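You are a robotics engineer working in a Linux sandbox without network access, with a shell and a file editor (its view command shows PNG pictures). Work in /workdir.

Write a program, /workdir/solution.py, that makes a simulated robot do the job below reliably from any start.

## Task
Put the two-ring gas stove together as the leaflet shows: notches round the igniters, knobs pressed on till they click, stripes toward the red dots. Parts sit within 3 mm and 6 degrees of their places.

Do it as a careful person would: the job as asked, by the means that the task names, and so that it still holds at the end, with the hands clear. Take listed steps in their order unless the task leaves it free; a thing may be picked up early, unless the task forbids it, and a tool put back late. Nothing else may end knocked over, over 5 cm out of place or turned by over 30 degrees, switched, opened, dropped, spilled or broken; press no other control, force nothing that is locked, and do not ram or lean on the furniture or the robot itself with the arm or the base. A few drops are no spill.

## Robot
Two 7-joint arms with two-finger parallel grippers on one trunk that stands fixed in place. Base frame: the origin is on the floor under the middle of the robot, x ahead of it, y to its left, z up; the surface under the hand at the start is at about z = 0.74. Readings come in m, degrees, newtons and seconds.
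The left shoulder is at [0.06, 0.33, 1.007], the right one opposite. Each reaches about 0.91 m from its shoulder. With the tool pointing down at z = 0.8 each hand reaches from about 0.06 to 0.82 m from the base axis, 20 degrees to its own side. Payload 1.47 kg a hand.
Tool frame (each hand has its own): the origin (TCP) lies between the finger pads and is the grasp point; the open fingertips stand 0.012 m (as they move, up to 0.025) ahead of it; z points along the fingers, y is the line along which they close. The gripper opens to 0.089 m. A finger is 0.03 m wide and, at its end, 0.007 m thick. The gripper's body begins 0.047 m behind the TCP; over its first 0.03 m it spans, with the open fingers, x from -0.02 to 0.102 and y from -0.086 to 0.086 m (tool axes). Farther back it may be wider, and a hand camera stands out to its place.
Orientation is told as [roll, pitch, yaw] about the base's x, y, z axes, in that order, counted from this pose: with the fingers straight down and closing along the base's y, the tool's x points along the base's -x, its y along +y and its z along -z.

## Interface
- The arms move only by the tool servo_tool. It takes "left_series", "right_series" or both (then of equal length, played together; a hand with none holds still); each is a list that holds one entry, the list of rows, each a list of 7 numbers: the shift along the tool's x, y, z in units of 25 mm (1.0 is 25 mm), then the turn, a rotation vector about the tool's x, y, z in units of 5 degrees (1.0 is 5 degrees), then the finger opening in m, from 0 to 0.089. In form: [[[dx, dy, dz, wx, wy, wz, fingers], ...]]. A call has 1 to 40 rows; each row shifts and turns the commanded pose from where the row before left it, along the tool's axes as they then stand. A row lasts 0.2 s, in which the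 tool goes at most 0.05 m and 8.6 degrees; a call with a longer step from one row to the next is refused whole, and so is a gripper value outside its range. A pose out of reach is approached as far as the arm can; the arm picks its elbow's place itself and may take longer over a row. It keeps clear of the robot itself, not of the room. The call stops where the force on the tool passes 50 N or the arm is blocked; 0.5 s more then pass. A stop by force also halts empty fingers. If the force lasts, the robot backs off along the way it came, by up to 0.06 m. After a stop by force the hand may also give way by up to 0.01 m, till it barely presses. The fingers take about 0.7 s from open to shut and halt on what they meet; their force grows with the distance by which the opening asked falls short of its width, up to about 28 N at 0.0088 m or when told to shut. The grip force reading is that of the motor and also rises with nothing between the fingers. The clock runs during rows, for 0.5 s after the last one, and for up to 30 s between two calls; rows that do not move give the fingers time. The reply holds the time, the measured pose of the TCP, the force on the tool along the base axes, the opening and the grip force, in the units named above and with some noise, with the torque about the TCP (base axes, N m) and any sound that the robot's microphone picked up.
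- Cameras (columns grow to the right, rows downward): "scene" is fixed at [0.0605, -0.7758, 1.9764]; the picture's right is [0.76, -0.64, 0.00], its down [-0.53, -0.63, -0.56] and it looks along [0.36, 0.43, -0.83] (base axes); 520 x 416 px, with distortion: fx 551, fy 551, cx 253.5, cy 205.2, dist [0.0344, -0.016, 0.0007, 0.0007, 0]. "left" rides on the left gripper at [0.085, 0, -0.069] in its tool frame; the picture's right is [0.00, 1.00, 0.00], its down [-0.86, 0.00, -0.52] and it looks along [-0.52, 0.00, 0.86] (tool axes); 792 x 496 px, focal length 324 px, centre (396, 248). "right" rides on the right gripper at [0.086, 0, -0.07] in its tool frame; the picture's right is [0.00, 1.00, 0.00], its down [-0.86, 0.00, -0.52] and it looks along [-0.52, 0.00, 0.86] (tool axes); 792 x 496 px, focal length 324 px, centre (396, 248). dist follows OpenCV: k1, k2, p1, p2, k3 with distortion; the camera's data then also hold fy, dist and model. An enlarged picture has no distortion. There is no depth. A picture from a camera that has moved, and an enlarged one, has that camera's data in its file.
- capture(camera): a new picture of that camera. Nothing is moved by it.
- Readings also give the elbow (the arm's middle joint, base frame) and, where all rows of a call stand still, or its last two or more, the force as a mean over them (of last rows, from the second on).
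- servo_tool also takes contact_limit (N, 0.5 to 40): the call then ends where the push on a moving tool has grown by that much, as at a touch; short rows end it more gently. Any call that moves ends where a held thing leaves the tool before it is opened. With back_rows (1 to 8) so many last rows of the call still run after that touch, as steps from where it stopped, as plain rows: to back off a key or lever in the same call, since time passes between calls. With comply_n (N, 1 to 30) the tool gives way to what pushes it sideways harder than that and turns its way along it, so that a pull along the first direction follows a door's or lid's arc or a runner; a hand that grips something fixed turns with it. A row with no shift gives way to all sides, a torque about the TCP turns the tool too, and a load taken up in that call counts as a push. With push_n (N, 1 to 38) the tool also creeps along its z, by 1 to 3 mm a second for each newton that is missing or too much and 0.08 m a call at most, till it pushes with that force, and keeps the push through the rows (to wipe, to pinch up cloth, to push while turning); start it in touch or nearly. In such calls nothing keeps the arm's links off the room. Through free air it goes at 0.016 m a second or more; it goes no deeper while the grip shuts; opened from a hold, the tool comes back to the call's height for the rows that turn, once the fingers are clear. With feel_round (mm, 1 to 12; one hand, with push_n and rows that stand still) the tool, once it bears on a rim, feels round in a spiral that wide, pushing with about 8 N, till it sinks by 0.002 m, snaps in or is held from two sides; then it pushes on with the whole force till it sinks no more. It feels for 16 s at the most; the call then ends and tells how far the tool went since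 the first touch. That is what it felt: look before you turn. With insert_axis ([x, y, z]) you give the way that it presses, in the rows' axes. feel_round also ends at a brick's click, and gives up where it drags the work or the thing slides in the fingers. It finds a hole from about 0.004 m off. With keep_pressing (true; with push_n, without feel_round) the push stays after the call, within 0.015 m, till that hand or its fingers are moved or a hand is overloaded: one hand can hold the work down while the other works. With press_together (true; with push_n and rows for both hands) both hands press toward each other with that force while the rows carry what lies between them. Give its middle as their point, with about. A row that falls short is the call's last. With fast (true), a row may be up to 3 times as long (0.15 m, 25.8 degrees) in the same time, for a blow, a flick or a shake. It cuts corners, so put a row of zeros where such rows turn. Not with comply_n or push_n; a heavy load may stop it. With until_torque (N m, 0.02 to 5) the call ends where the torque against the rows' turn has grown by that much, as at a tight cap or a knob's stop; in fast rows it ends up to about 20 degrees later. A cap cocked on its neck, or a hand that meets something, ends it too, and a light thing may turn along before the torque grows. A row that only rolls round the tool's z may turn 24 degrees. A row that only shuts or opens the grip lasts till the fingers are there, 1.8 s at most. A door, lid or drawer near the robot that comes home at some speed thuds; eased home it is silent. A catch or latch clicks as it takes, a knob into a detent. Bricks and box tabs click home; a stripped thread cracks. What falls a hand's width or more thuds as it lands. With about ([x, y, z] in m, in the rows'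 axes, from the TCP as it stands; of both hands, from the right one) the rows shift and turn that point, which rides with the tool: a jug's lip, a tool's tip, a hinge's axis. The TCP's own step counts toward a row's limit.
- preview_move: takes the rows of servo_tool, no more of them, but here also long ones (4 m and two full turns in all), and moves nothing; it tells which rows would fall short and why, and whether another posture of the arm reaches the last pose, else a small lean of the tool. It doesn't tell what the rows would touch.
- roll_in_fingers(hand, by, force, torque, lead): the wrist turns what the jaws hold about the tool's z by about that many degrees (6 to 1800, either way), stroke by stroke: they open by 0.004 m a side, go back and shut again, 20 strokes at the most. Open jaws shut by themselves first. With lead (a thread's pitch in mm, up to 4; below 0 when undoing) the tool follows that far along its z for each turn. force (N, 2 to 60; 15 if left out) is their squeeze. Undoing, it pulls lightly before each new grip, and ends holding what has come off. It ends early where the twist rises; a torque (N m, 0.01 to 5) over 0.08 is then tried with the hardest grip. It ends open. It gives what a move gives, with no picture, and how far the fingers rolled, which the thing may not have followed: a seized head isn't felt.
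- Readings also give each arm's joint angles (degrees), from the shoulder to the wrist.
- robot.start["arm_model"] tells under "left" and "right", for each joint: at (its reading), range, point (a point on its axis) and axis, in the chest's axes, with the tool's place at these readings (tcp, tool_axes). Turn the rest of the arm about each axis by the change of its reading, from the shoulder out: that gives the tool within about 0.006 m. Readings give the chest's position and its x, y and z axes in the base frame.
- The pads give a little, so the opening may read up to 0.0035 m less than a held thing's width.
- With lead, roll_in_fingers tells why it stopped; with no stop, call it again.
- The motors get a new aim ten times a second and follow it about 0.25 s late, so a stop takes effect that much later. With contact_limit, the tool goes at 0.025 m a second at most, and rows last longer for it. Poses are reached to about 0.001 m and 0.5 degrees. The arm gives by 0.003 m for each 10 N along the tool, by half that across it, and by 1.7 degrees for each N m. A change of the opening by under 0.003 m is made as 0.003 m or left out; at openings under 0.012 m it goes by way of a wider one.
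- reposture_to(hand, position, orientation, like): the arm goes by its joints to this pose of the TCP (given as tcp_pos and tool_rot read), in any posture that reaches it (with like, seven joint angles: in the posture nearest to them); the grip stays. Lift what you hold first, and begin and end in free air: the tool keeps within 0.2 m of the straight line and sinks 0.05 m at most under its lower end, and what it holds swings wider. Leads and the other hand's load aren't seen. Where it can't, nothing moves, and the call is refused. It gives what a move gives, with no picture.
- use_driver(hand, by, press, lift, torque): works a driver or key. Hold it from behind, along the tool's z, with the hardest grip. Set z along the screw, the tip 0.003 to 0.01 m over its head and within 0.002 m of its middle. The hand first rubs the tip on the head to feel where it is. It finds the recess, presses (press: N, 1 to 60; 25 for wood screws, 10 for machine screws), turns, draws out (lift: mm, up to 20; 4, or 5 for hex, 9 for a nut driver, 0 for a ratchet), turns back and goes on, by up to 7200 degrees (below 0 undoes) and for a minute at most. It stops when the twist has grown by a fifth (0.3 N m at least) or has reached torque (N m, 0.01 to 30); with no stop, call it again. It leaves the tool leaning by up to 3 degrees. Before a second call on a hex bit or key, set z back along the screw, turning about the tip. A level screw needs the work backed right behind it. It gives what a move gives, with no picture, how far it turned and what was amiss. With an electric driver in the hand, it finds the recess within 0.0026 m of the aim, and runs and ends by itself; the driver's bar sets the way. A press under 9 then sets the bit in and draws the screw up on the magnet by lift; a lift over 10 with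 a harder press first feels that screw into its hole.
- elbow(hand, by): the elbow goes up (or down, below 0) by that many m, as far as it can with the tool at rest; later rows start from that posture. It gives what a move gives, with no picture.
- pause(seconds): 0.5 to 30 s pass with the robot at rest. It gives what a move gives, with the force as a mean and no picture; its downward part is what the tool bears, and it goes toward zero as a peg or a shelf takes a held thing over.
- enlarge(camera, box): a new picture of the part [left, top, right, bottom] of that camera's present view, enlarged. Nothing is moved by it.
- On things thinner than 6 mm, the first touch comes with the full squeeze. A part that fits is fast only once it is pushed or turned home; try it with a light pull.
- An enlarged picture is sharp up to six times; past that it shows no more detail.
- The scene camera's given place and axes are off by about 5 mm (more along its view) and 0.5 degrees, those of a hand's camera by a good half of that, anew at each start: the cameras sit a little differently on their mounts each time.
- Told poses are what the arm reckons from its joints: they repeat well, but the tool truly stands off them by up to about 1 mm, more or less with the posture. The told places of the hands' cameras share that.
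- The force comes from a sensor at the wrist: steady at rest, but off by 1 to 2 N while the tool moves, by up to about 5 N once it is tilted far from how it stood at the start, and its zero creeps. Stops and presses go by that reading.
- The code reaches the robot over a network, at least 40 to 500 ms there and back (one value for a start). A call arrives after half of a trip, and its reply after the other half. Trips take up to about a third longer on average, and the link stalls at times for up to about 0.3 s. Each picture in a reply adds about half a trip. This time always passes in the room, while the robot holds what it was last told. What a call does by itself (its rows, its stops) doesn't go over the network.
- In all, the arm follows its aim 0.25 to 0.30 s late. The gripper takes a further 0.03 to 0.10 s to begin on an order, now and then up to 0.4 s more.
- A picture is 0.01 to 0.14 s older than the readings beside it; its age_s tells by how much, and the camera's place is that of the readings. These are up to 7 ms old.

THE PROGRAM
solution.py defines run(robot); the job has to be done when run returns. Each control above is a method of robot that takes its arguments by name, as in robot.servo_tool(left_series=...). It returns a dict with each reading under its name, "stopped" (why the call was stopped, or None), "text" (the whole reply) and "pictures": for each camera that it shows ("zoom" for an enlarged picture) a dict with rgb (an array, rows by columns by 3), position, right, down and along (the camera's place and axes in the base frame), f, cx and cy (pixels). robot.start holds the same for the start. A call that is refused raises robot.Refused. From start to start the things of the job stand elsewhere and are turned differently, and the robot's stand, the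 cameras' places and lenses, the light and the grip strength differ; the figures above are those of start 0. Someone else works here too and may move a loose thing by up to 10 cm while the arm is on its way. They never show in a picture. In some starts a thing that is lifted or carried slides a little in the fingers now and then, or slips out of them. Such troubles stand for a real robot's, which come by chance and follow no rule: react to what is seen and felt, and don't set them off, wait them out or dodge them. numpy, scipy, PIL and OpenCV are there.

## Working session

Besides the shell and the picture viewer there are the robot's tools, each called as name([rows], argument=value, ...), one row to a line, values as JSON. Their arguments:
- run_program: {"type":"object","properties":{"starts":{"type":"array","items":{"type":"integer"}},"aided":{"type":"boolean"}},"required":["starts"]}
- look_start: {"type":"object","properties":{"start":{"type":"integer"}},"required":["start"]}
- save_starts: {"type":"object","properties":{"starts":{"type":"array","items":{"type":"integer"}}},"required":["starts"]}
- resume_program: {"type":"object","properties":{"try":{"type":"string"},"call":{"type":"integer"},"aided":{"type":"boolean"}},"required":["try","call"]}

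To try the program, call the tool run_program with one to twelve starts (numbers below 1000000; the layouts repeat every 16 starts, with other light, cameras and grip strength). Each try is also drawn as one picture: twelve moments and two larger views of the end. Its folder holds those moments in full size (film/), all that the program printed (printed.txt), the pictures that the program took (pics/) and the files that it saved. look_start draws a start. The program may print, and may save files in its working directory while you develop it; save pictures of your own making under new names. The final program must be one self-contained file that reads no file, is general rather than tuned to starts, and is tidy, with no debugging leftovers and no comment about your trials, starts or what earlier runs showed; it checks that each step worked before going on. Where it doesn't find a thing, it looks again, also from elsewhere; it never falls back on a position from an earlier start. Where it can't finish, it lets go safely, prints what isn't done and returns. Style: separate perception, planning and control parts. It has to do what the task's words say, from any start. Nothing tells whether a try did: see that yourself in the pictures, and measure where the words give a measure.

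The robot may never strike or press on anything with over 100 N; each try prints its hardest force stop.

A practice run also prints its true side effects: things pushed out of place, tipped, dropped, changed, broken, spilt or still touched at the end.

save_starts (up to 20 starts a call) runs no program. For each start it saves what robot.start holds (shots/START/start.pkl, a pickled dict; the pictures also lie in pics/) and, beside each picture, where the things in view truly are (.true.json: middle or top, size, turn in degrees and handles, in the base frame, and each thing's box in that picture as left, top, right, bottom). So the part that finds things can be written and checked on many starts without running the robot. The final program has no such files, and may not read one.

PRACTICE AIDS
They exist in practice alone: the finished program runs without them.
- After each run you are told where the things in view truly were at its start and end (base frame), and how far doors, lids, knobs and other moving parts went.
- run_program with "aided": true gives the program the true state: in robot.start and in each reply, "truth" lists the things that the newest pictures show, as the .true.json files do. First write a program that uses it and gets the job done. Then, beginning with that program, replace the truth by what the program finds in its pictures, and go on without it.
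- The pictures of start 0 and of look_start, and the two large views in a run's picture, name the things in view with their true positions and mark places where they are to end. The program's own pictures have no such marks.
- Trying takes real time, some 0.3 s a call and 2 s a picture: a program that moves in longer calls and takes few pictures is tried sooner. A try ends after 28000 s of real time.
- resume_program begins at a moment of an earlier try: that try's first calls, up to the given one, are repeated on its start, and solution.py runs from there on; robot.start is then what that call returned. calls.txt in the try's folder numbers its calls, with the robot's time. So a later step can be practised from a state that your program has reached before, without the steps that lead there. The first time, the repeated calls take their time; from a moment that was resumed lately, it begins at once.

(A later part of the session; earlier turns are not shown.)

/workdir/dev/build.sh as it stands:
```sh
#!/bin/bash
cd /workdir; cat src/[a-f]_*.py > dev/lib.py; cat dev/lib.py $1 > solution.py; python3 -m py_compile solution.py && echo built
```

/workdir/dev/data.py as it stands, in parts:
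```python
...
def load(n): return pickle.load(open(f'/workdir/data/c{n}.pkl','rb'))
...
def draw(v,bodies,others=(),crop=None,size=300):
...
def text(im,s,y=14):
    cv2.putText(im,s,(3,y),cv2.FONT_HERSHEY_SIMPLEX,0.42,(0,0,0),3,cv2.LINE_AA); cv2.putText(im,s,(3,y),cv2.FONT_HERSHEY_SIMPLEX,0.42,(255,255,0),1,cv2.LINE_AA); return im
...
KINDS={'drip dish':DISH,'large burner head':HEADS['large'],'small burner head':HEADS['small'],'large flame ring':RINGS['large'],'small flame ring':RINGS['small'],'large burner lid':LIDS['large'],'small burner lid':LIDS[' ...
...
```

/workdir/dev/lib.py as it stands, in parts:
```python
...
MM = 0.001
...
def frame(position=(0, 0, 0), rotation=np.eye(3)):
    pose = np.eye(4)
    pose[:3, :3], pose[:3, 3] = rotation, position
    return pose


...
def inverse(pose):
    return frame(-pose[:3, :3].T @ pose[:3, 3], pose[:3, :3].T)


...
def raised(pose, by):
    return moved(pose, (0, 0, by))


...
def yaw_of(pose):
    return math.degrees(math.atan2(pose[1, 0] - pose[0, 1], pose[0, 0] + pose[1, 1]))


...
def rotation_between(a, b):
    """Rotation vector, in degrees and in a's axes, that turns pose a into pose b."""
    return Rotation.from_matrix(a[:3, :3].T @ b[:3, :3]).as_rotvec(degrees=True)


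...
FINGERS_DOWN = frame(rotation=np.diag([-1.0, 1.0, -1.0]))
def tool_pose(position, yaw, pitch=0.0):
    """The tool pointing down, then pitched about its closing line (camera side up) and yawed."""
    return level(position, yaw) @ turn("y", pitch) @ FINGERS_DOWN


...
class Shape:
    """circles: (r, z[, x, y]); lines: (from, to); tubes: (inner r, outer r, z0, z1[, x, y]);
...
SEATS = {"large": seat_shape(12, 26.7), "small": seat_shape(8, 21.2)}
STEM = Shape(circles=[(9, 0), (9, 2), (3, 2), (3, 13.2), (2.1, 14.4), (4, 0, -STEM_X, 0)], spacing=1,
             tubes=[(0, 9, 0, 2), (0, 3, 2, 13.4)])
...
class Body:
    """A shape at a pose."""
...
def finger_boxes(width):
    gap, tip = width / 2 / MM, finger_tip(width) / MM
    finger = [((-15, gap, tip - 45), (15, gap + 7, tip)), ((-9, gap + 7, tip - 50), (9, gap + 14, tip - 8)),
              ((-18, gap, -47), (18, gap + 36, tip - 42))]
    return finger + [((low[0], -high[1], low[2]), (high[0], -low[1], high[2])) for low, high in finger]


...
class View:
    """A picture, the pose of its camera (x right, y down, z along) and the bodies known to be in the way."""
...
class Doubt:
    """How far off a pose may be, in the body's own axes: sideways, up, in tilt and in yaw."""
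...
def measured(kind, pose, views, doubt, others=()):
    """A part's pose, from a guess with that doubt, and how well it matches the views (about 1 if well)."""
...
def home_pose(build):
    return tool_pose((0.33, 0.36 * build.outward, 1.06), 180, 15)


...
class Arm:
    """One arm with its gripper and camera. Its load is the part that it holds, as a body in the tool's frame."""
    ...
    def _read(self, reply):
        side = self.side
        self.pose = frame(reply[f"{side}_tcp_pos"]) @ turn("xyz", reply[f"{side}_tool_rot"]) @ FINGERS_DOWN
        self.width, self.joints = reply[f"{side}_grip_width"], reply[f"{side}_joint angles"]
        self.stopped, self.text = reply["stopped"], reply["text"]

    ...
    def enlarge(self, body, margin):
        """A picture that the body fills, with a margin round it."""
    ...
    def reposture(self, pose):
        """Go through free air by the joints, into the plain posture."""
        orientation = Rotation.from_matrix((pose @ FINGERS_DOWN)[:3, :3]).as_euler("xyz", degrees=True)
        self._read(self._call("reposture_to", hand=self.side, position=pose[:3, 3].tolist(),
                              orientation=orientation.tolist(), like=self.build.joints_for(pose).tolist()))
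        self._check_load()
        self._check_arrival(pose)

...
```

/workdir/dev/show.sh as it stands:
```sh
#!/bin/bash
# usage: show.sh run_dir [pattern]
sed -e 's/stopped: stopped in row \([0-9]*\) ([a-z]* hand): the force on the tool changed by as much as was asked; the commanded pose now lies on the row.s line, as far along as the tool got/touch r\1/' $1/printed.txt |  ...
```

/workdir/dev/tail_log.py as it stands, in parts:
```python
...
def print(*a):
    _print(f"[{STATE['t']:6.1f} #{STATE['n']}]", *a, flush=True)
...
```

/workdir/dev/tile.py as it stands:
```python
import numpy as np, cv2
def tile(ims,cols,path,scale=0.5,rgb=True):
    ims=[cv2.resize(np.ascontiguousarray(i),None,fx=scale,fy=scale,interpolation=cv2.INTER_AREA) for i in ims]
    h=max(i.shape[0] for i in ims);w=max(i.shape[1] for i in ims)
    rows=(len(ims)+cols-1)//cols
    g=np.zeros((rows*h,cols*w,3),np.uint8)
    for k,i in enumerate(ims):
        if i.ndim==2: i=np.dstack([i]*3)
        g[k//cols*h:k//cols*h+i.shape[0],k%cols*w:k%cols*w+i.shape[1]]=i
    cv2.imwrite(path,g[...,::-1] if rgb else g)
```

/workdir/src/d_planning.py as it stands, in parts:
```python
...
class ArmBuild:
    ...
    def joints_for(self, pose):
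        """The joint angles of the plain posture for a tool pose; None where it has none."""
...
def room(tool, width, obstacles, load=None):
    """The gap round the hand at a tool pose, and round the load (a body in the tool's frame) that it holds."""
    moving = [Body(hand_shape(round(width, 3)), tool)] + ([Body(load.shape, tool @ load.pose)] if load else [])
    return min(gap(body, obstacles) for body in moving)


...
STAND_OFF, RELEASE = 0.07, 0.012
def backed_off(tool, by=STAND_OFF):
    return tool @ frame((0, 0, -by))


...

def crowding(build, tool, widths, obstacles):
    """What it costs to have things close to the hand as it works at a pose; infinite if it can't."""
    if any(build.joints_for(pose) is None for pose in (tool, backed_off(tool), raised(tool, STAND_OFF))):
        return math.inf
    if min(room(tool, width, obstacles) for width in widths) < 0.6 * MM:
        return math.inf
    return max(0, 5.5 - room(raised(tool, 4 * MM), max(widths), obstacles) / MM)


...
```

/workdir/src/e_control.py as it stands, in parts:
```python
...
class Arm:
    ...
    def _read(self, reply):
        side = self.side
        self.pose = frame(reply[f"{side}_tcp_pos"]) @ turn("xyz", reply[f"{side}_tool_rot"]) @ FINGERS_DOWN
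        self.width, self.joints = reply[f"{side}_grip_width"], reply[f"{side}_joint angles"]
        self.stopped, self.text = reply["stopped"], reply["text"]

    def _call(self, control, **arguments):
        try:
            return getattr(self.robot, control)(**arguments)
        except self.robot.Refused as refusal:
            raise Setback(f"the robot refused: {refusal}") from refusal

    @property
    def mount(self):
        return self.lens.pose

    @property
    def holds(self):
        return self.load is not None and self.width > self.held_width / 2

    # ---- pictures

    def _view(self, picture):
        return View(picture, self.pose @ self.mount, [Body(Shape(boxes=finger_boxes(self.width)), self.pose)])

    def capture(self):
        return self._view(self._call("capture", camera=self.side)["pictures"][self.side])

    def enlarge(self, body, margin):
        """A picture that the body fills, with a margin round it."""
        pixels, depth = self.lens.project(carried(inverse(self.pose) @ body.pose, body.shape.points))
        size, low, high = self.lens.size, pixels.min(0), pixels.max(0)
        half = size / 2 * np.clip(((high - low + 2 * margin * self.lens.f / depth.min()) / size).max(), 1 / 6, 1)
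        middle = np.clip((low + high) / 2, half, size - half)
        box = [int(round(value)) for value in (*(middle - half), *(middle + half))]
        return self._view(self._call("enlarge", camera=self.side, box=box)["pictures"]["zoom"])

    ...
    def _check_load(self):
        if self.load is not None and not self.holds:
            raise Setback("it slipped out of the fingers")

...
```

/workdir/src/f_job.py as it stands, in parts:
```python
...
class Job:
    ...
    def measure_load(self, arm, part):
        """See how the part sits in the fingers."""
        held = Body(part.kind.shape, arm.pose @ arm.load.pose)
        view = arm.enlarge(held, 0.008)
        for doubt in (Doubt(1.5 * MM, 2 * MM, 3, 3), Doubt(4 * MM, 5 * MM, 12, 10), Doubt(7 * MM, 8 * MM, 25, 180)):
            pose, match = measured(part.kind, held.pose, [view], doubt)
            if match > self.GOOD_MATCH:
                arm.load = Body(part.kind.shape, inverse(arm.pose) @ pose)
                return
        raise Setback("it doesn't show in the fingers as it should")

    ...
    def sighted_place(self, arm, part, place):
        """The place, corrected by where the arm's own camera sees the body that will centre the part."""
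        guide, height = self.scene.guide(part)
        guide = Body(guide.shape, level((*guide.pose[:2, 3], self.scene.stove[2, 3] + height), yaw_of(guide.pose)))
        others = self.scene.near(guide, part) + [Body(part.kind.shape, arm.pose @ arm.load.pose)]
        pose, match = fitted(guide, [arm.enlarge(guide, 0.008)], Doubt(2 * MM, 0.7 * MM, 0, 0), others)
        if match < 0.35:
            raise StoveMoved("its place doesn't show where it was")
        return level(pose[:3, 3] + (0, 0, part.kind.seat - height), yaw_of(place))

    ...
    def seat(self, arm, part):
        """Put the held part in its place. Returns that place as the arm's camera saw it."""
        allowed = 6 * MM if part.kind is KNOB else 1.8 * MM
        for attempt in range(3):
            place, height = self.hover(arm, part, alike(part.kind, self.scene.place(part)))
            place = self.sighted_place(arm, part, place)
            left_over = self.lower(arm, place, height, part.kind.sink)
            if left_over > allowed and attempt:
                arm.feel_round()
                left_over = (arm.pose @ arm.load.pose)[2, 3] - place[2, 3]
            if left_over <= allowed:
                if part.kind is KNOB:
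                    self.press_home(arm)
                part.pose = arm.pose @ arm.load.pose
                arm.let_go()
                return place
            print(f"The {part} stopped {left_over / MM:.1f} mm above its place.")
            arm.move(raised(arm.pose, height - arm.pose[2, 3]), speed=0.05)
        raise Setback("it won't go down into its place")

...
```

```bash
cd /workdir && mkdir -p bak && cp -r src bak/v1 && cat > dev/logs.py <<'EOF'
import sys,pickle,glob; sys.path.insert(0,'/workdir/dev')
from data import *
def runlog(d):
    return pickle.load(open(glob.glob(f'/workdir/runs/{d}*/log.pkl')[0],'rb'))
def lview(e):
    p=dict(e['picture']); p['rgb']=cv2.imdecode(p['rgb'],cv2.IMREAD_UNCHANGED)
    return View(p,e['pose'],[Body(Shape(boxes=finger_boxes(e['width'])),e['tool'])])
ALLK={k.name:k for k in KINDS.values()}
def sheet(L,ns,path,cols=3,w=520,overlay=True):
    ims=[]
    for e in L['views']:
        if e['n'] in ns:
            v=lview(e); evs=[x for x in L['events'] if x['n']==e['n'] and x['kind']!='guide']
            im=draw(v,[Body(ALLK[x['kind']].shape,x['pose']) for x in evs[-1:]] if overlay else [])
            im=cv2.resize(im,(w,int(w*im.shape[0]/im.shape[1])),interpolation=cv2.INTER_AREA)
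            ims.append(text(im,f"#{e['n']} {' '.join(e['ctx'][-1:])}"))
    h=max(i.shape[0] for i in ims); ims=[np.pad(i,((0,h-i.shape[0]),(0,0),(0,0))) for i in ims]
    while len(ims)%cols: ims.append(np.zeros_like(ims[0]))
    out=np.vstack([np.hstack(ims[i:i+cols]) for i in range(0,len(ims),cols)])
    cv2.imwrite(path,out[...,::-1])
if __name__=='__main__':
    a,b=int(sys.argv[2]),int(sys.argv[3])
    sheet(runlog(sys.argv[1]),range(a,b+1),'/workdir/v.png',overlay=len(sys.argv)<5)
EOF
python3 dev/logs.py 013_start33 99 135; dev/show.sh runs/013_start33 "guide" | head -8; sed -n 96,136p runs/013_start33/calls.txt | tr '\n' ';'
```

```text
[ 102.2 #57]      guide: match 0.84 (0.6459 0.0935 0.7967 yaw -0.0 tilt 0.0) moved [0.97 0.36 0.52]
[ 132.4 #77]      guide: match 0.80 (0.6453 -0.0923 0.7968 yaw -0.0 tilt 0.0) moved [0.4  0.51 0.58]
[ 162.9 #100]      guide: match 0.82 (0.6464 0.0923 0.7960 yaw -0.0 tilt 0.0) moved [ 1.43 -0.89 -0.2 ]
[ 173.6 #110]      guide: match 0.82 (0.6455 0.0931 0.7970 yaw -0.0 tilt 0.0) moved [ 0.54 -0.06  0.78]
[ 264.3 #166]      guide: match 0.80 (0.6454 -0.0925 0.7963 yaw -0.0 tilt 0.0) moved [0.46 0.33 0.06]
[ 296.1 #186]      guide: match 0.81 (0.6450 0.0931 0.8003 yaw 179.5 tilt 0.0) moved [-0.14 -0.1   0.57]
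[ 326.0 #208]      guide: match 0.81 (0.6458 -0.0925 0.8001 yaw -179.4 tilt 0.0) moved [-0.04 -0.6   0.42]
[ 359.0 #229]      guide: match 0.84 (0.6449 0.0924 0.8116 yaw -105.0 tilt 0.0) moved [ 0.15 -0.44 -0.16]
96 159.3 s servo_tool;97 161.3 s servo_tool;98 162.9 s reposture_to;99 163.0 s enlarge;100 163.2 s enlarge;101 165.2 s servo_tool;102 166.2 s servo_tool;103 167.0 s servo_tool;104 167.8 s servo_tool;105 168.6 s servo_tool;106 171.2 s servo_tool;107 172.4 s servo_tool;108 173.6 s reposture_to;109 173.6 s enlarge;110 173.9 s enlarge;111 175.8 s servo_tool;112 176.8 s servo_tool;113 177.6 s servo_tool;114 178.4 s servo_tool;115 182.1 s servo_tool;116 183.3 s servo_tool;117 185.1 s servo_tool;118 185.2 s enlarge;119 187.8 s reposture_to;120 189.8 s reposture_to;121 189.9 s capture;122 190.3 s enlarge;123 192.8 s reposture_to;124 194.2 s servo_tool;125 194.2 s enlarge;126 197.9 s servo_tool;127 199.3 s servo_tool;128 200.7 s servo_tool;129 202.7 s servo_tool;130 206.7 s reposture_to;131 206.7 s enlarge;132 208.8 s servo_tool;133 211.9 s reposture_to;134 215.6 s servo_tool;135 216.8 s servo_tool;136 218.6 s servo_tool;
```

View /workdir/v.png

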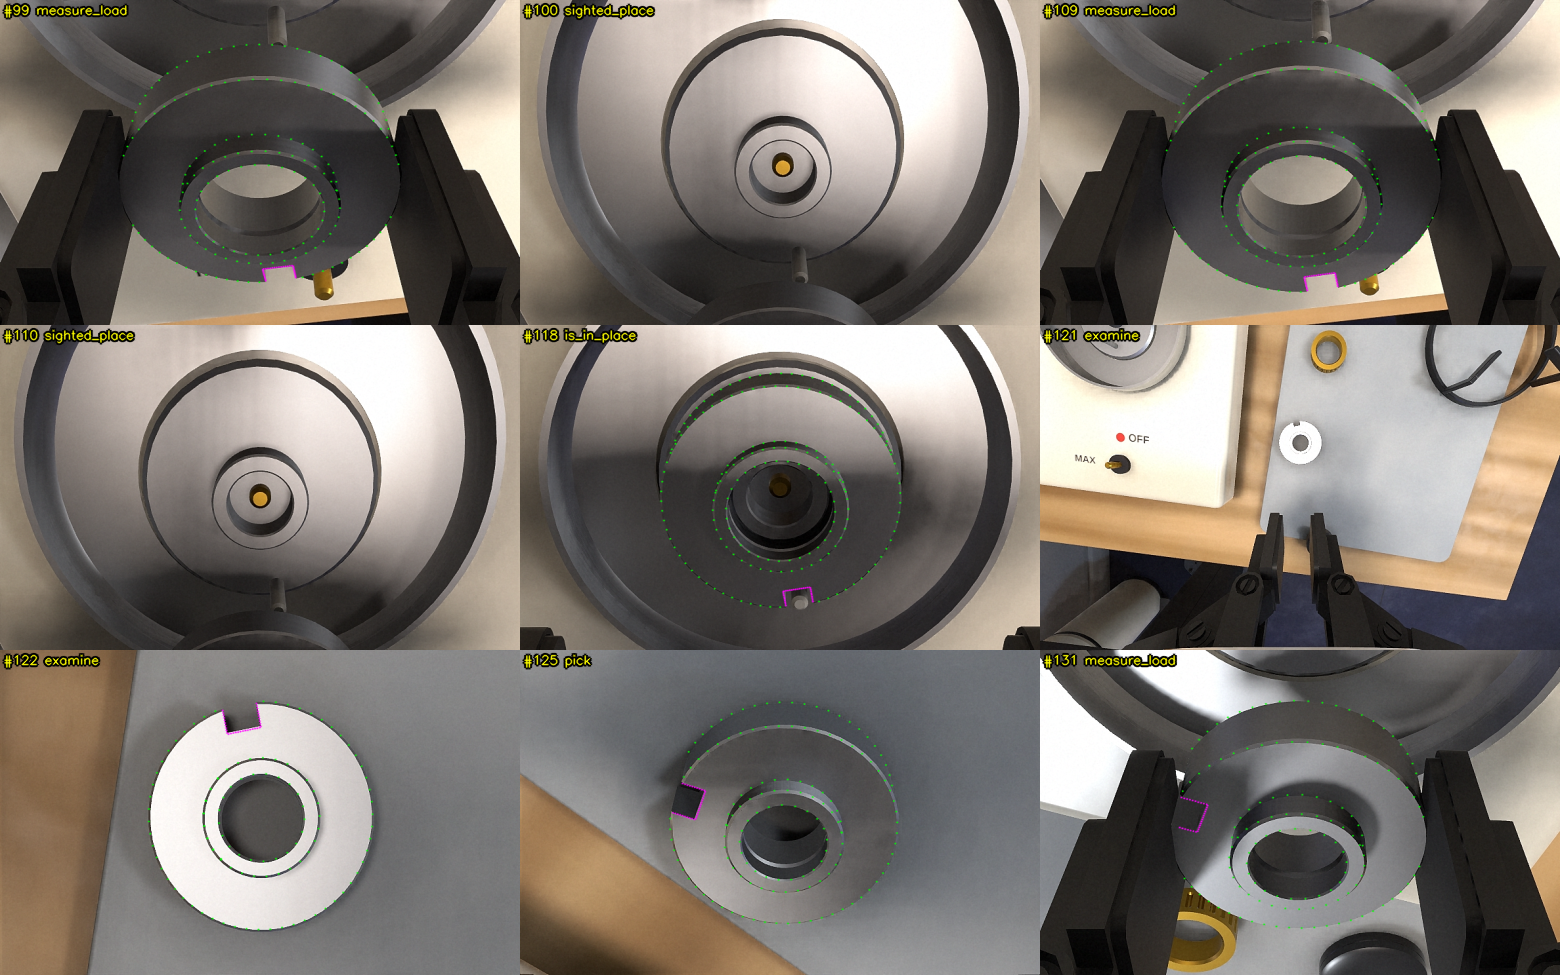

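```bash
cd /workdir && cat dev/tune.py; cat > /tmp/a.py <<'EOF'
import sys; sys.path.insert(0,'/workdir/dev')
from logs import *
L=runlog('013_start33')
ims=[]
for n,shape in ((100,SEATS['large']),(110,SEATS['large']),(166,SEATS['small']),(313,STEM)):
    e=[v for v in L['views'] if v['n']==n][0]; x=[v for v in L['events'] if v['n']==n][0]
    ims.append(draw(lview(e),[Body(shape,x['pose'])]))
cv2.imwrite('/workdir/v.png',np.vstack([np.hstack(ims[:2]),np.hstack(ims[2:])])[...,::-1])
EOF
python3 /tmp/a.py
```

```text
import sys; sys.path.insert(0,'dev')
from data import *
import inspect,lib
def circles_of(shape):
    P=shape.points[~shape.is_mark]; key=np.round(np.c_[np.hypot(P[:,0],P[:,1]),P[:,2]]/MM,2)
    u,c=np.unique(key,axis=0,return_counts=True); return [tuple(x) for x,k in zip(u,c) if k>10]
def tune(name,shape,samples,show=True):
    """samples: (view, pose, others) with z and tilt taken as true"""
    fits=[]
    for v,p,others in samples:
        q,s=fitted(Body(shape,p),[v],Doubt(0.8*MM,0,0,0),others); fits.append((v,q,others))
    out=[]
    for r,z in circles_of(shape):
        drs=np.arange(-1.2,1.21,0.05); dzs=np.arange(-2.5,2.51,0.1); tot=np.zeros((len(drs),len(dzs))); n=0
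        idx=np.flatnonzero((np.abs(np.hypot(*shape.points[:,:2].T)/MM-r)<0.01)&(np.abs(shape.points[:,2]/MM-z)<0.01))
        for v,q,others in fits:
            m=idx[v.sees(carried(q,shape.points[idx]),others=(Body(shape,q),*others))]
            if len(m)<8: continue
            poses=np.array([q@frame((0,0,dz*MM)) for dz in dzs])
            for i,dr in enumerate(drs): tot[i]+=v.agreement(poses,shape.points[m]*[1+dr/r,1+dr/r,1],shape.tangents[m],0.2*MM)*len(m)
            n+=len(m)
        if not n: continue
        tot/=n; i,j=np.unravel_index(tot.argmax(),tot.shape); j0=len(dzs)//2
        print(f'  {name} ({r},{z}) now {tot[len(drs)//2,j0]:.2f} best ({r+drs[i]:.2f},{z+dzs[j]:.1f}) {tot[i,j]:.2f}; same z: {r+drs[tot[:,j0].argmax()]:.2f} {tot[:,j0].max():.2f} n={n}')
if __name__=='__main__':
    S={}
    for n in range(16,32):
        d=load(n)
        for c in d['close']:
            t=c['t']; k=KINDS[t['name']]
            now=[x for x in c['wide']['truth'] if x['name']==t['name']]
            if not now: continue
            t=min(now,key=lambda x:math.dist(x['centre'],t['centre']))
            if t['tilt']>0: continue
            z=MOUNTS[n]['stove'+c['A']['side']][2,3]-STOVE_HEIGHT*MM+(BOARD_HEIGHT if t['foot_top_z'][0]>0.745 else 0)
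            p=level([*t['centre'][:2],z],t['yaw']+YAW0.get(k,0))
            S.setdefault(k,[]).extend((view(c[x],MOUNTS[n]),p,()) for x in 'AB')
    for k,s in S.items(): print(k.name,len(s)); tune('',k.shape,s)
```

View /workdir/v.png

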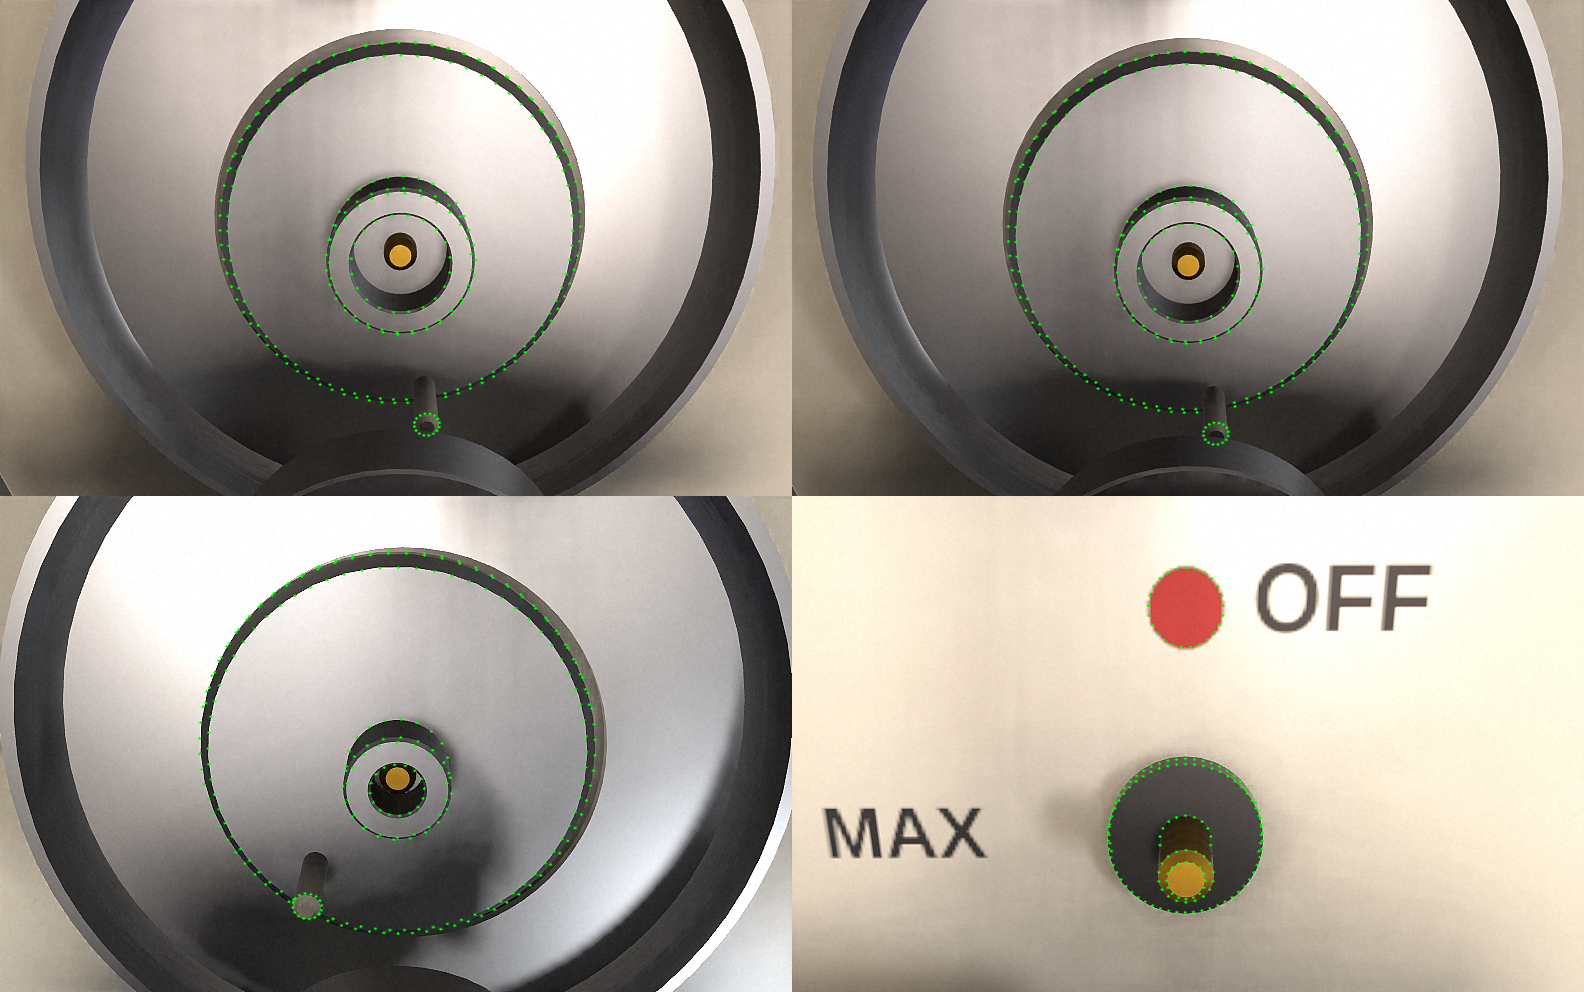

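```bash
cd /workdir && cat > /tmp/a.py <<'EOF'
import sys; sys.path.insert(0,'/workdir/dev')
from logs import *
L=runlog('013_start33')
nom={}
for e in L['views']:
    p=e['picture']; P=frame(p['position'],Rotation.from_matrix(np.column_stack([p[k] for k in('right','down','along')])).as_matrix())
    nom.setdefault(e['side'],e['mount'])
    T=P@inverse(nom[e['side']])
    if e['n']<135: print(e['n'],e['side'],e['ctx'][-1:],(T-e['tool'])[:3,3]*1e3,rotation_between(e['tool'],T),p.get('age_s'))
print(p.keys())
EOF
python3 /tmp/a.py
```

```text
4 left ['get_ready'] [-2.03 -0.55 -0.82] [ 0.14 -0.09  0.1 ] 0.041
6 left ['get_ready'] [-2.19 -0.39 -0.62] [ 0.08 -0.12  0.04] 0.033
8 left ['get_ready'] [-1.71 -0.39 -0.68] [-0.01 -0.17  0.04] 0.028
10 left ['get_ready'] [-2.29 -0.34 -0.91] [ 0.12 -0.28  0.02] 0.036
13 right ['get_ready'] [ 0.11 -0.88  0.33] [ 0.03 -0.12 -0.01] 0.029
15 right ['get_ready'] [ 0.19 -1.22  0.05] [ 0.07 -0.12  0.01] 0.028
17 right ['get_ready'] [ 0.09 -0.9   0.22] [ 0.16 -0.16 -0.06] 0.046
19 right ['get_ready'] [-0.08 -0.89  0.54] [ 0.02 -0.26 -0.01] 0.034
21 right ['get_ready'] [-0.37 -0.63  0.44] [ 0.12 -0.2  -0.12] 0.03
23 right ['get_ready'] [ 0.71 -1.39  0.29] [ 0.   -0.19 -0.05] 0.019
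25 right ['get_ready'] [ 0.69 -0.73  0.22] [ 0.18 -0.1  -0.06] 0.034
27 right ['get_ready'] [ 0.8  -0.15 -0.01] [ 0.11 -0.08 -0.06] 0.04
29 right ['get_ready'] [ 0.75 -0.73  0.14] [ 0.17 -0.09 -0.  ] 0.046
31 right ['get_ready'] [ 0.87 -0.7   0.09] [0.12 0.   0.03] 0.049
34 left ['get_ready'] [-1.41  0.47 -0.84] [-0.02 -0.05 -0.03] 0.028
36 left ['get_ready'] [-0.79  0.54  0.34] [ 0.04 -0.11  0.07] 0.027
38 left ['get_ready'] [-2.48  0.42 -0.61] [ 0.08 -0.17  0.06] 0.018
40 left ['get_ready'] [-2.92 -0.63 -0.1 ] [ 0.07 -0.14 -0.06] 0.028
42 left ['get_ready'] [-1.91 -0.64 -0.87] [ 0.1  -0.19  0.01] 0.047
44 left ['get_ready'] [-1.76 -0.85 -0.5 ] [ 0.15 -0.06  0.04] 0.04
46 left ['examine'] [-1.97 -0.54 -0.75] [ 0.07 -0.1   0.05] 0.04
47 left ['examine'] [-1.7  -0.82 -0.64] [ 0.1  -0.12  0.04] 0.048
50 left ['pick'] [-2.4  -0.53  0.27] [ 0.06 -0.15 -0.01] 0.025
56 left ['measure_load'] [-2.29  0.07 -0.02] [ 0.1  -0.18  0.02] 0.033
57 left ['sighted_place'] [-2.29 -0.02 -0.02] [ 0.11 -0.18  0.03] 0.038
63 left ['is_in_place'] [-2.55 -0.33 -0.03] [ 0.08 -0.11 -0.02] 0.021
66 right ['examine'] [ 0.05 -0.88  0.59] [ 0.12 -0.11 -0.08] 0.025
67 right ['examine'] [ 0.16 -0.82  0.81] [ 0.09 -0.02 -0.12] 0.024
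70 right ['pick'] [ 0.35 -1.01  0.4 ] [ 0.11 -0.17 -0.07] 0.029
76 right ['measure_load'] [ 0.57 -0.73  0.32] [ 0.13 -0.12 -0.  ] 0.048
77 right ['sighted_place'] [ 0.57 -0.64  0.23] [ 0.13 -0.12 -0.  ] 0.037
86 right ['is_in_place'] [ 0.68 -0.65  0.32] [ 0.17 -0.14 -0.09] 0.05
89 left ['examine'] [-2.16 -0.3  -0.32] [ 0.12 -0.04  0.03] 0.02
90 left ['examine'] [-2.28 -0.13 -0.27] [0.1  0.01 0.02] 0.046
93 left ['pick'] [-2.46 -0.11 -0.01] [ 0.06 -0.19  0.06] 0.03
99 left ['measure_load'] [-2.4  -0.15  0.23] [ 0.06 -0.12  0.  ] 0.028
100 left ['sighted_place'] [-3.11  0.73  0.81] [ 0.06 -0.11 -0.08] 0.03
109 left ['measure_load'] [-2.11 -0.22  0.01] [ 0.11 -0.14  0.01] 0.038
110 left ['sighted_place'] [-1.96 -0.12 -0.33] [ 0.11 -0.18 -0.  ] 0.044
118 left ['is_in_place'] [-2.41 -0.37 -0.24] [ 0.03 -0.09  0.06] 0.034
121 right ['examine'] [ 0.46 -0.98  0.55] [ 0.08 -0.17 -0.  ] 0.025
122 right ['examine'] [ 0.38 -0.85  0.41] [ 0.06 -0.22 -0.03] 0.024
125 right ['pick'] [ 0.15 -1.04  0.19] [ 0.09 -0.13 -0.1 ] 0.049
131 right ['measure_load'] [0.7  0.09 0.24] [ 0.08  0.   -0.09] 0.045
dict_keys(['position', 'right', 'down', 'along', 'f', 'cx', 'cy', 'age_s', 'rgb'])
```

```bash
cd /workdir && cat > /tmp/a.py <<'EOF'
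import sys; sys.path.insert(0,'/workdir/dev')
from logs import *
for r in ('013_start33','013_start32'):
  L=runlog(r)
  for side in ('left','right'):
    M=[];Y=[]
    for e in L['views']:
        if e['side']!=side: continue
        p=e['picture']; P=frame(p['position'],Rotation.from_matrix(np.column_stack([p[k] for k in('right','down','along')])).as_matrix())
        M.append(inverse(e['tool'])@P); Y.append(yaw_of(e['tool']@FINGERS_DOWN)%360)
    n0=[e for e in L['views'] if e['side']==side][0]['mount']
    M=np.array(M); print(side,'start mount',n0[:3,3]*1e3,'median',np.median(M[:,:3,3],0)*1e3,'std',M[:,:3,3].std(0)*1e3)
    Y=np.array(Y)
    for lo,hi in ((0,120),(120,160),(160,200),(200,240),(240,360)):
        m=(Y>=lo)&(Y<hi)
        if m.any(): print('   ',lo,hi,m.sum(),M[m,:3,3].mean(0)*1e3,M[m,:3,3].std(0)*1e3)
print(p['position'],p['right'])
EOF
python3 /tmp/a.py; cat runs/013_start33/pics/*099*.json | head -40; ls runs/013_start33/pics | head; grep -rn "capture" runs/00*/printed.txt | head -3
```

```text
left start mount [ 87.28  -0.22 -70.35] median [ 85.22   0.43 -70.37] std [0.56 0.46 0.37]
    0 120 3 [ 86.94   1.03 -70.12] [0.28 0.11 0.28]
    120 160 11 [ 85.47   0.84 -70.31] [0.28 0.31 0.39]
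    160 200 31 [ 85.09   0.35 -70.37] [0.32 0.28 0.37]
    200 240 2 [ 85.09  -0.33 -70.2 ] [0.37 0.34 0.22]
    240 360 1 [ 85.9   -1.04 -70.34] [0. 0. 0.]
right start mount [ 85.88  -0.45 -69.75] median [ 86.35   0.47 -69.83] std [0.39 0.25 0.31]
    120 160 5 [ 86.83   0.17 -69.82] [0.39 0.16 0.12]
    160 200 25 [ 86.48   0.48 -69.9 ] [0.25 0.24 0.38]
    200 240 17 [ 86.35   0.58 -69.81] [0.23 0.25 0.22]
    240 360 7 [ 85.73   0.38 -69.83] [0.29 0.14 0.32]
left start mount [ 84.8   -0.03 -70.2 ] median [ 87.53   0.15 -70.02] std [0.37 0.6  0.43]
    0 120 2 [ 86.27  -1.12 -70.32] [0.16 0.07 0.36]
    120 160 16 [ 87.54  -0.4  -70.28] [0.26 0.43 0.41]
    160 200 25 [ 87.56   0.29 -69.93] [0.2  0.32 0.42]
    200 240 3 [ 86.94   1.13 -69.99] [0.25 0.2  0.1 ]
right start mount [ 86.5   0.6 -69.9] median [ 86.24  -0.47 -69.9 ] std [0.41 0.28 0.28]
    0 120 4 [ 85.86  -0.17 -69.9 ] [0.26 0.53 0.1 ]
    120 160 7 [ 85.73  -0.31 -69.8 ] [0.16 0.16 0.42]
    160 200 26 [ 86.15  -0.56 -69.94] [0.21 0.2  0.28]
    200 240 13 [ 86.6   -0.43 -69.81] [0.22 0.25 0.19]
    240 360 3 [ 87.    -0.13 -69.76] [0.49 0.13 0.12]
[ 0.61 -0.14  0.98] [-0. -1. -0.]
000_left.json
000_left.png
000_right.json
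000_right.png
000_scene.json
000_scene.png
005_left.json
005_left.png
007_left.json
007_left.pngcat: 'runs/013_start33/pics/*099*.json': No such file or directory
```

```bash
cd /workdir && cat > dev/tail_settle.py <<'EOF'


def run(robot):
    np.set_printoptions(precision=2, suppress=True, linewidth=200)
    arm = Arm(robot, "left")
    arm.reposture(home_pose(arm.build))
    first = True
    for goal in [tool_pose((0.6, 0.25, 0.9), 170), tool_pose((0.6, 0.1, 0.88), 150), tool_pose((0.62, 0.1, 0.88), 155, 5), tool_pose((0.5, 0.3, 0.9), 220, 20), tool_pose((0.6, 0.1, 0.88), 150)]:
        arm.reposture(goal)
        print("reposture", (arm.pose - goal)[:3, 3] * 1e3, rotation_between(goal, arm.pose))
        for i in range(6):
            r = robot.enlarge(camera="left", box=[300, 200, 400, 260]) if i < 3 else robot.pause(seconds=0.5)
            if first:
                print(list(r), r["text"]); first = False
            if "left_tcp_pos" in r:
                arm._read(r)
                print("  ", r["time"], (arm.pose - goal)[:3, 3] * 1e3, rotation_between(goal, arm.pose), end=" ")
            if i < 3:
                print((np.array(r["pictures"]["zoom"]["position"]) - (goal @ arm.mount)[:3, 3]) * 1e3, end="")
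            print()
EOF
dev/build.sh dev/tail_settle.py
```

```text
built
```

run_program(starts=[33], aided=true)

```text
start 33: the program ran to its end; ended at 32 s after 36 calls; force stops 0; side effects: none; picture: runs/014_start33/film.png
truly, at the start (base frame, m): two-ring gas stove middle [0.626, 0.0, 0.778], turned -90.0 degrees; drip dish middle [0.517, 0.425, 0.755], turned -107.0 degrees; large burner head middle [0.556, 0.299, 0.757], turned -96.0 degrees; large flame ring middle [0.636, 0.237, 0.754], turned 76.0 degrees; large burner lid middle [0.88, 0.314, 0.744], turned -42.0 degrees; round pan support middle [0.709, 0.457, 0.772], turned -24.0 degrees; drip dish middle [0.504, -0.474, 0.755], turned 90.0 degrees; small burner head middle [0.567, -0.258, 0.757], turned 109.0 degrees; small flame ring middle [0.663, -0.273, 0.754], turned -92.0 degrees; small burner lid middle [0.741, -0.276, 0.753], turned -92.0 degrees; round pan support middle [0.697, -0.437, 0.772], turned 12.0 degrees; stove knob middle [0.418, 0.315, 0.753], turned 148.0 degrees; stove knob middle [0.453, -0.298, 0.762], turned -54.0 degrees; grey drying board middle [0.606, 0.335, 0.744], turned -90.0 degrees; grey drying board middle [0.613, -0.35, 0.744], turned -92.0 degrees
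truly, at the end (base frame, m): two-ring gas stove middle [0.626, 0.0, 0.778], turned -90.0 degrees; drip dish middle [0.517, 0.425, 0.755], turned -107.0 degrees; large burner head middle [0.556, 0.299, 0.757], turned -96.0 degrees; large flame ring middle [0.636, 0.237, 0.754], turned 76.0 degrees; large burner lid middle [0.88, 0.314, 0.744], turned -42.0 degrees; round pan support middle [0.709, 0.457, 0.772], turned -24.0 degrees; drip dish middle [0.504, -0.474, 0.755], turned 90.0 degrees; small burner head middle [0.567, -0.258, 0.757], turned 109.0 degrees; small flame ring middle [0.663, -0.273, 0.754], turned -92.0 degrees; small burner lid middle [0.741, -0.276, 0.753], turned -92.0 degrees; round pan support middle [0.697, -0.437, 0.772], turned 12.0 degrees; stove knob middle [0.418, 0.315, 0.753], turned 148.0 degrees; stove knob middle [0.453, -0.298, 0.762], turned -54.0 degrees; grey drying board middle [0.606, 0.335, 0.744], turned -90.0 degrees; stove leaflet middle [0.953, 0.037, 0.873], turned -96.0 degrees; grey drying board middle [0.613, -0.35, 0.744], turned -92.0 degrees
reposture [ 0.  -0.9 -0.7] [ 0.1 -0.2  0. ]
['stopped', 'text', '7.92 times; it has an f, cx and cy of its own', 'truth', 'pictures'] 7.92 times; it has an f, cx and cy of its own
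[-2.09 -1.26 -0.75]
[-2.19 -1.26 -0.85]
[-2.19 -1.16 -0.85]
   7.3 [-0.1 -0.6 -0.4] [ 0.1 -0.1  0. ] 
   8.3 [-0.1 -0.6 -0.5] [ 0.1 -0.1  0. ] 
   9.4 [-0.1 -0.6 -0.5] [ 0.1 -0.1  0. ] 
reposture [ 0.6  0.8 -0.3] [ 0.2  0.2 -0. ]
[-1.8   0.85 -0.25]
[-1.8   0.85 -0.15]
[-1.8   0.85 -0.15]
   12.8 [ 0.6  0.7 -0.3] [ 0.2  0.2 -0. ] 
   13.8 [ 0.6  0.7 -0.2] [ 0.2  0.2 -0. ] 
   14.9 [ 0.6  0.7 -0.3] [ 0.2  0.2 -0. ] 
reposture [-0.2  0.9 -0.4] [-0.11 -0.3   0.1 ]
[-1.84  0.65 -0.99]
[-1.04  0.65 -0.49]
[-1.04  0.85 -0.59]
   17.2 [ 0.8  1.2 -0.5] [-0.11 -0.3   0.1 ] 
   18.3 [ 0.8  1.2 -0.5] [-0.11 -0.3   0.1 ] 
   19.3 [ 0.8  1.2 -0.4] [-0.11 -0.3   0.1 ] 
reposture [ 0.1  1.9 -0.9] [ 0.17  0.1  -0.19]
[-1.35  0.78 -1.16]
[-1.25  0.58 -1.16]
[-1.15  0.28 -0.76]
   22.9 [0.6 0.8 0.3] [ 0.13 -0.   -0.09] 
   24.0 [0.6 0.8 0.3] [ 0.13 -0.   -0.09] 
   25.0 [0.6 0.8 0.3] [ 0.13 -0.   -0.09] 
reposture [-0.3  0.3 -0.1] [ 0.   0.1 -0.2]
[-2.5   0.65 -0.15]
[-2.5   0.65 -0.15]
[-2.5   0.75 -0.15]
   29.5 [-0.3  0.4 -0.2] [ 0.   0.1 -0.2] 
   30.5 [-0.3  0.4 -0.2] [ 0.   0.1 -0.3] 
   31.6 [-0.3  0.4 -0.2] [ 0.   0.1 -0.2]
```

```bash
cd /workdir && python3 - <<'EOF'
import re
p='src/e_control.py'; s=open(p).read()
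s=s.replace('''        self.stopped, self.text = reply["stopped"], reply["text"]

''','''        self.stopped, self.text, self.at_rest = reply["stopped"], reply["text"], False

''')
s=s.replace('''    def _view(self, picture):
        return''','''    def _come_to_rest(self):
        """The arm creeps on for a moment after a move, and a picture comes without readings of its own."""
        if not self.at_rest:
            self._read(self._call("pause", seconds=0.5))
            self.at_rest = True
            self._check_load()

    def _view(self, picture):
        return''')
s=s.replace('''    def capture(self):
        return''','''    def capture(self):
        self._come_to_rest()
        return''')
s=s.replace('''        """A picture that the body fills, with a margin round it."""
''','''        """A picture that the body fills, with a margin round it."""
        self._come_to_rest()
''')
open(p,'w').write(s)
p='src/f_job.py'; s=open(p).read()
s=s.replace('''        held = Body(part.kind.shape, arm.pose @ arm.load.pose)
        view = arm.enlarge(held, 0.008)
        for doubt in (Doubt(1.5 * MM, 2 * MM, 3, 3), Doubt(4 * MM, 5 * MM, 12, 10), Doubt(7 * MM, 8 * MM, 25, 180)):
            pose, match = measured(part.kind, held.pose, [view], doubt)
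''','''        view = arm.enlarge(arm.held, 0.008)
        for doubt in (Doubt(1.5 * MM, 2 * MM, 3, 3), Doubt(4 * MM, 5 * MM, 12, 10), Doubt(7 * MM, 8 * MM, 25, 180)):
            pose, match = measured(part.kind, arm.held.pose, [view], doubt)
''')
s=s.replace('[Body(part.kind.shape, arm.pose @ arm.load.pose)]','[arm.held]').replace('(arm.pose @ arm.load.pose)[','arm.held.pose[').replace('= arm.pose @ arm.load.pose','= arm.held.pose')
open(p,'w').write(s)
p='src/e_control.py'; s=open(p).read()
s=s.replace('''    # ---- pictures
''','''    @property
    def held(self):
        """The load, in the base frame."""
        return Body(self.load.shape, self.pose @ self.load.pose)

    # ---- pictures
''')
open(p,'w').write(s)
p='src/d_planning.py'; s=open(p).read()
s=s.replace('''def crowding(build, tool, widths, obstacles):
    """What it costs to have things close to the hand as it works at a pose; infinite if it can't."""
    if any(build.joints_for(pose) is None for pose in (tool, backed_off(tool), raised(tool, STAND_OFF))):
        return math.inf
    if min(room(tool, width, obstacles) for width in widths) < 0.6 * MM:
        return math.inf
    return max(0, 5.5 - room(raised(tool, 4 * MM), max(widths), obstacles) / MM)
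''','''def crowding(build, tool, widths, obstacles):
    """What it costs to have things close to the hand as it works at a pose; infinite if it can't."""
    if any(build.joints_for(pose) is None for pose in (tool, backed_off(tool), raised(tool, STAND_OFF))):
        return math.inf
    least, least_above = (min(room(pose, width, obstacles) for width in widths) for pose in (tool, raised(tool, 4 * MM)))
    return max(0, 5.5 - least_above / MM) + 3 * max(0, 1.5 - least / MM) if least > 0 else math.inf
''')
open(p,'w').write(s)
EOF
dev/build.sh; cat dev/t_find.py; cat dev/t_plan.py
```

```text
built
import sys; sys.path.insert(0,'dev')
from data import *
import lib
for n in map(int,sys.argv[1:]):
    d=load(n); sc,vs=scene(n,d); t=time.time(); lib.DEBUG.clear()
    kinds=[p.kind for p in sc.parts]
    found=find_parts(kinds,vs,sc.spots(),sc.fixtures()); t=time.time()-t
    T=parts_of([t for e in d['survey'] for t in e['truth']])
    line=f'{n} {t:.0f}s '; lo=[]; 
    for k,p in zip(kinds,found):
        if p is None: line+=f'\n   MISSING {k.name}'; continue
        tr=min([t for t in T if KINDS[t['name']] is k],key=lambda t:np.linalg.norm(p[:3,3]-t['centre']))
        e=errs(k,p,tr); s=[x[2] for x in lib.DEBUG if x[1] is p][0]; lo.append(s)
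        if np.abs(e[:3]).max()>3 or abs(e[3])>7 or abs(e[4])>8: line+=f"\n   {k.name} err {e} tilt {tr['tilt']} score {s:.2f}"
    false=[(round(x[2],2),x[0].name) for x in lib.DEBUG if not x[3] and not any(x[1] is p for p in found)]
    print(line,'\n  ',np.array(lo),'false',sorted(false)[::-1][:3],len(lib.DEBUG),flush=True)
import sys; sys.path.insert(0,'dev')
from data import *
class R: pass
for n in map(int,sys.argv[1:]):
    d=load(n); sc,vs=scene(n,d); sc.find_loose_parts(vs)
    r=R(); r.start=pickle.load(open(f'shots/{n-16}/start.pkl','rb')); job=Job(r); job.scene=sc
    out=[]
    for a in job.arms:
        a.pose=home_pose(a.build); a.joints=a.build.joints_for(a.pose)
        def rep(p,a=a): a.pose=p; a.joints=a.build.joints_for(p); cnt[0]+=1
        a.reposture=rep
    for part in sc.parts:
        if part.pose is None: out.append(f'{part}: MISSING'); continue
        # true pose
        t=min([t for t in parts_of([t for e in d['survey'] for t in e['truth']]) if KINDS[t['name']] is part.kind],key=lambda t:math.dist(t['centre'],part.pose[:3,3]))
        if t['tilt']==0: part.pose=level([*t['centre'][:2],sc.table_map.height+(BOARD_HEIGHT if t['foot_top_z'][0]>.745 else 0)],t['yaw']+YAW0.get(part.kind,0))
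        else:
            for c in d['close']:
                if math.dist(c['t']['centre'],t['centre'])<0.005:
                    part.pose=measured(part.kind,part.pose,[view(c[x],MOUNTS[n]) for x in 'AB'],Doubt(3*MM,4*MM,12,180))[0]
        t0=time.time(); cnt=[0]
        try:
            job.look_down_on(part.pose)
            arm,grip,fin=job.choose_grip(part); tool=part.pose@grip.tool
            job.travel(arm,backed_off(tool)); arm.load=Body(part.kind.shape,inverse(grip.tool)); arm.width=grip.width
            arm.pose=raised(tool,STAND_OFF); arm.joints=arm.build.joints_for(arm.pose)
            ob=job.obstacles(arm,part); c,place=plan_placing(arm.build,arm.load,grip.width,alike(part.kind,sc.place(part)),ob)
            pt=place@grip.tool; h=hover_pose(arm.build,pt,grip.width,arm.load,ob); job.travel(arm,h,part); arm.load=None
            arm.pose=backed_off(pt); arm.joints=arm.build.joints_for(arm.pose)
            cr=crowding(arm.build,tool,(grip.width,grip.opening),ob)
            s=f"{arm.side[0]} g{grip.cost:.1f} tilt{tilt_of(tool@FINGERS_DOWN):.0f}/{tilt_of(pt@FINGERS_DOWN):.0f} spin{arm.build.spin(tool):.0f}/{arm.build.spin(pt):.0f} cr{cr:.1f} c{c:.1f} h{(h-pt)[2,3]*1e3:.0f} legs{cnt[0]} {time.time()-t0:.0f}s"
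            if grip.cost>0 or cr>0.5 or c>2 or cnt[0]>5 or time.time()-t0>5 or not fin: out.append(f'{part} {part.pose[:2,3]} t{t["tilt"]}: '+s+('' if fin else ' STAGED'))
        except Setback as e: out.append(f'{part} {part.pose[:2,3]} t{t["tilt"]}: FAIL {e}')
        part.pose=sc.place(part); part.done=True
    print(n,'\n   '.join(['']+out),flush=True)
```

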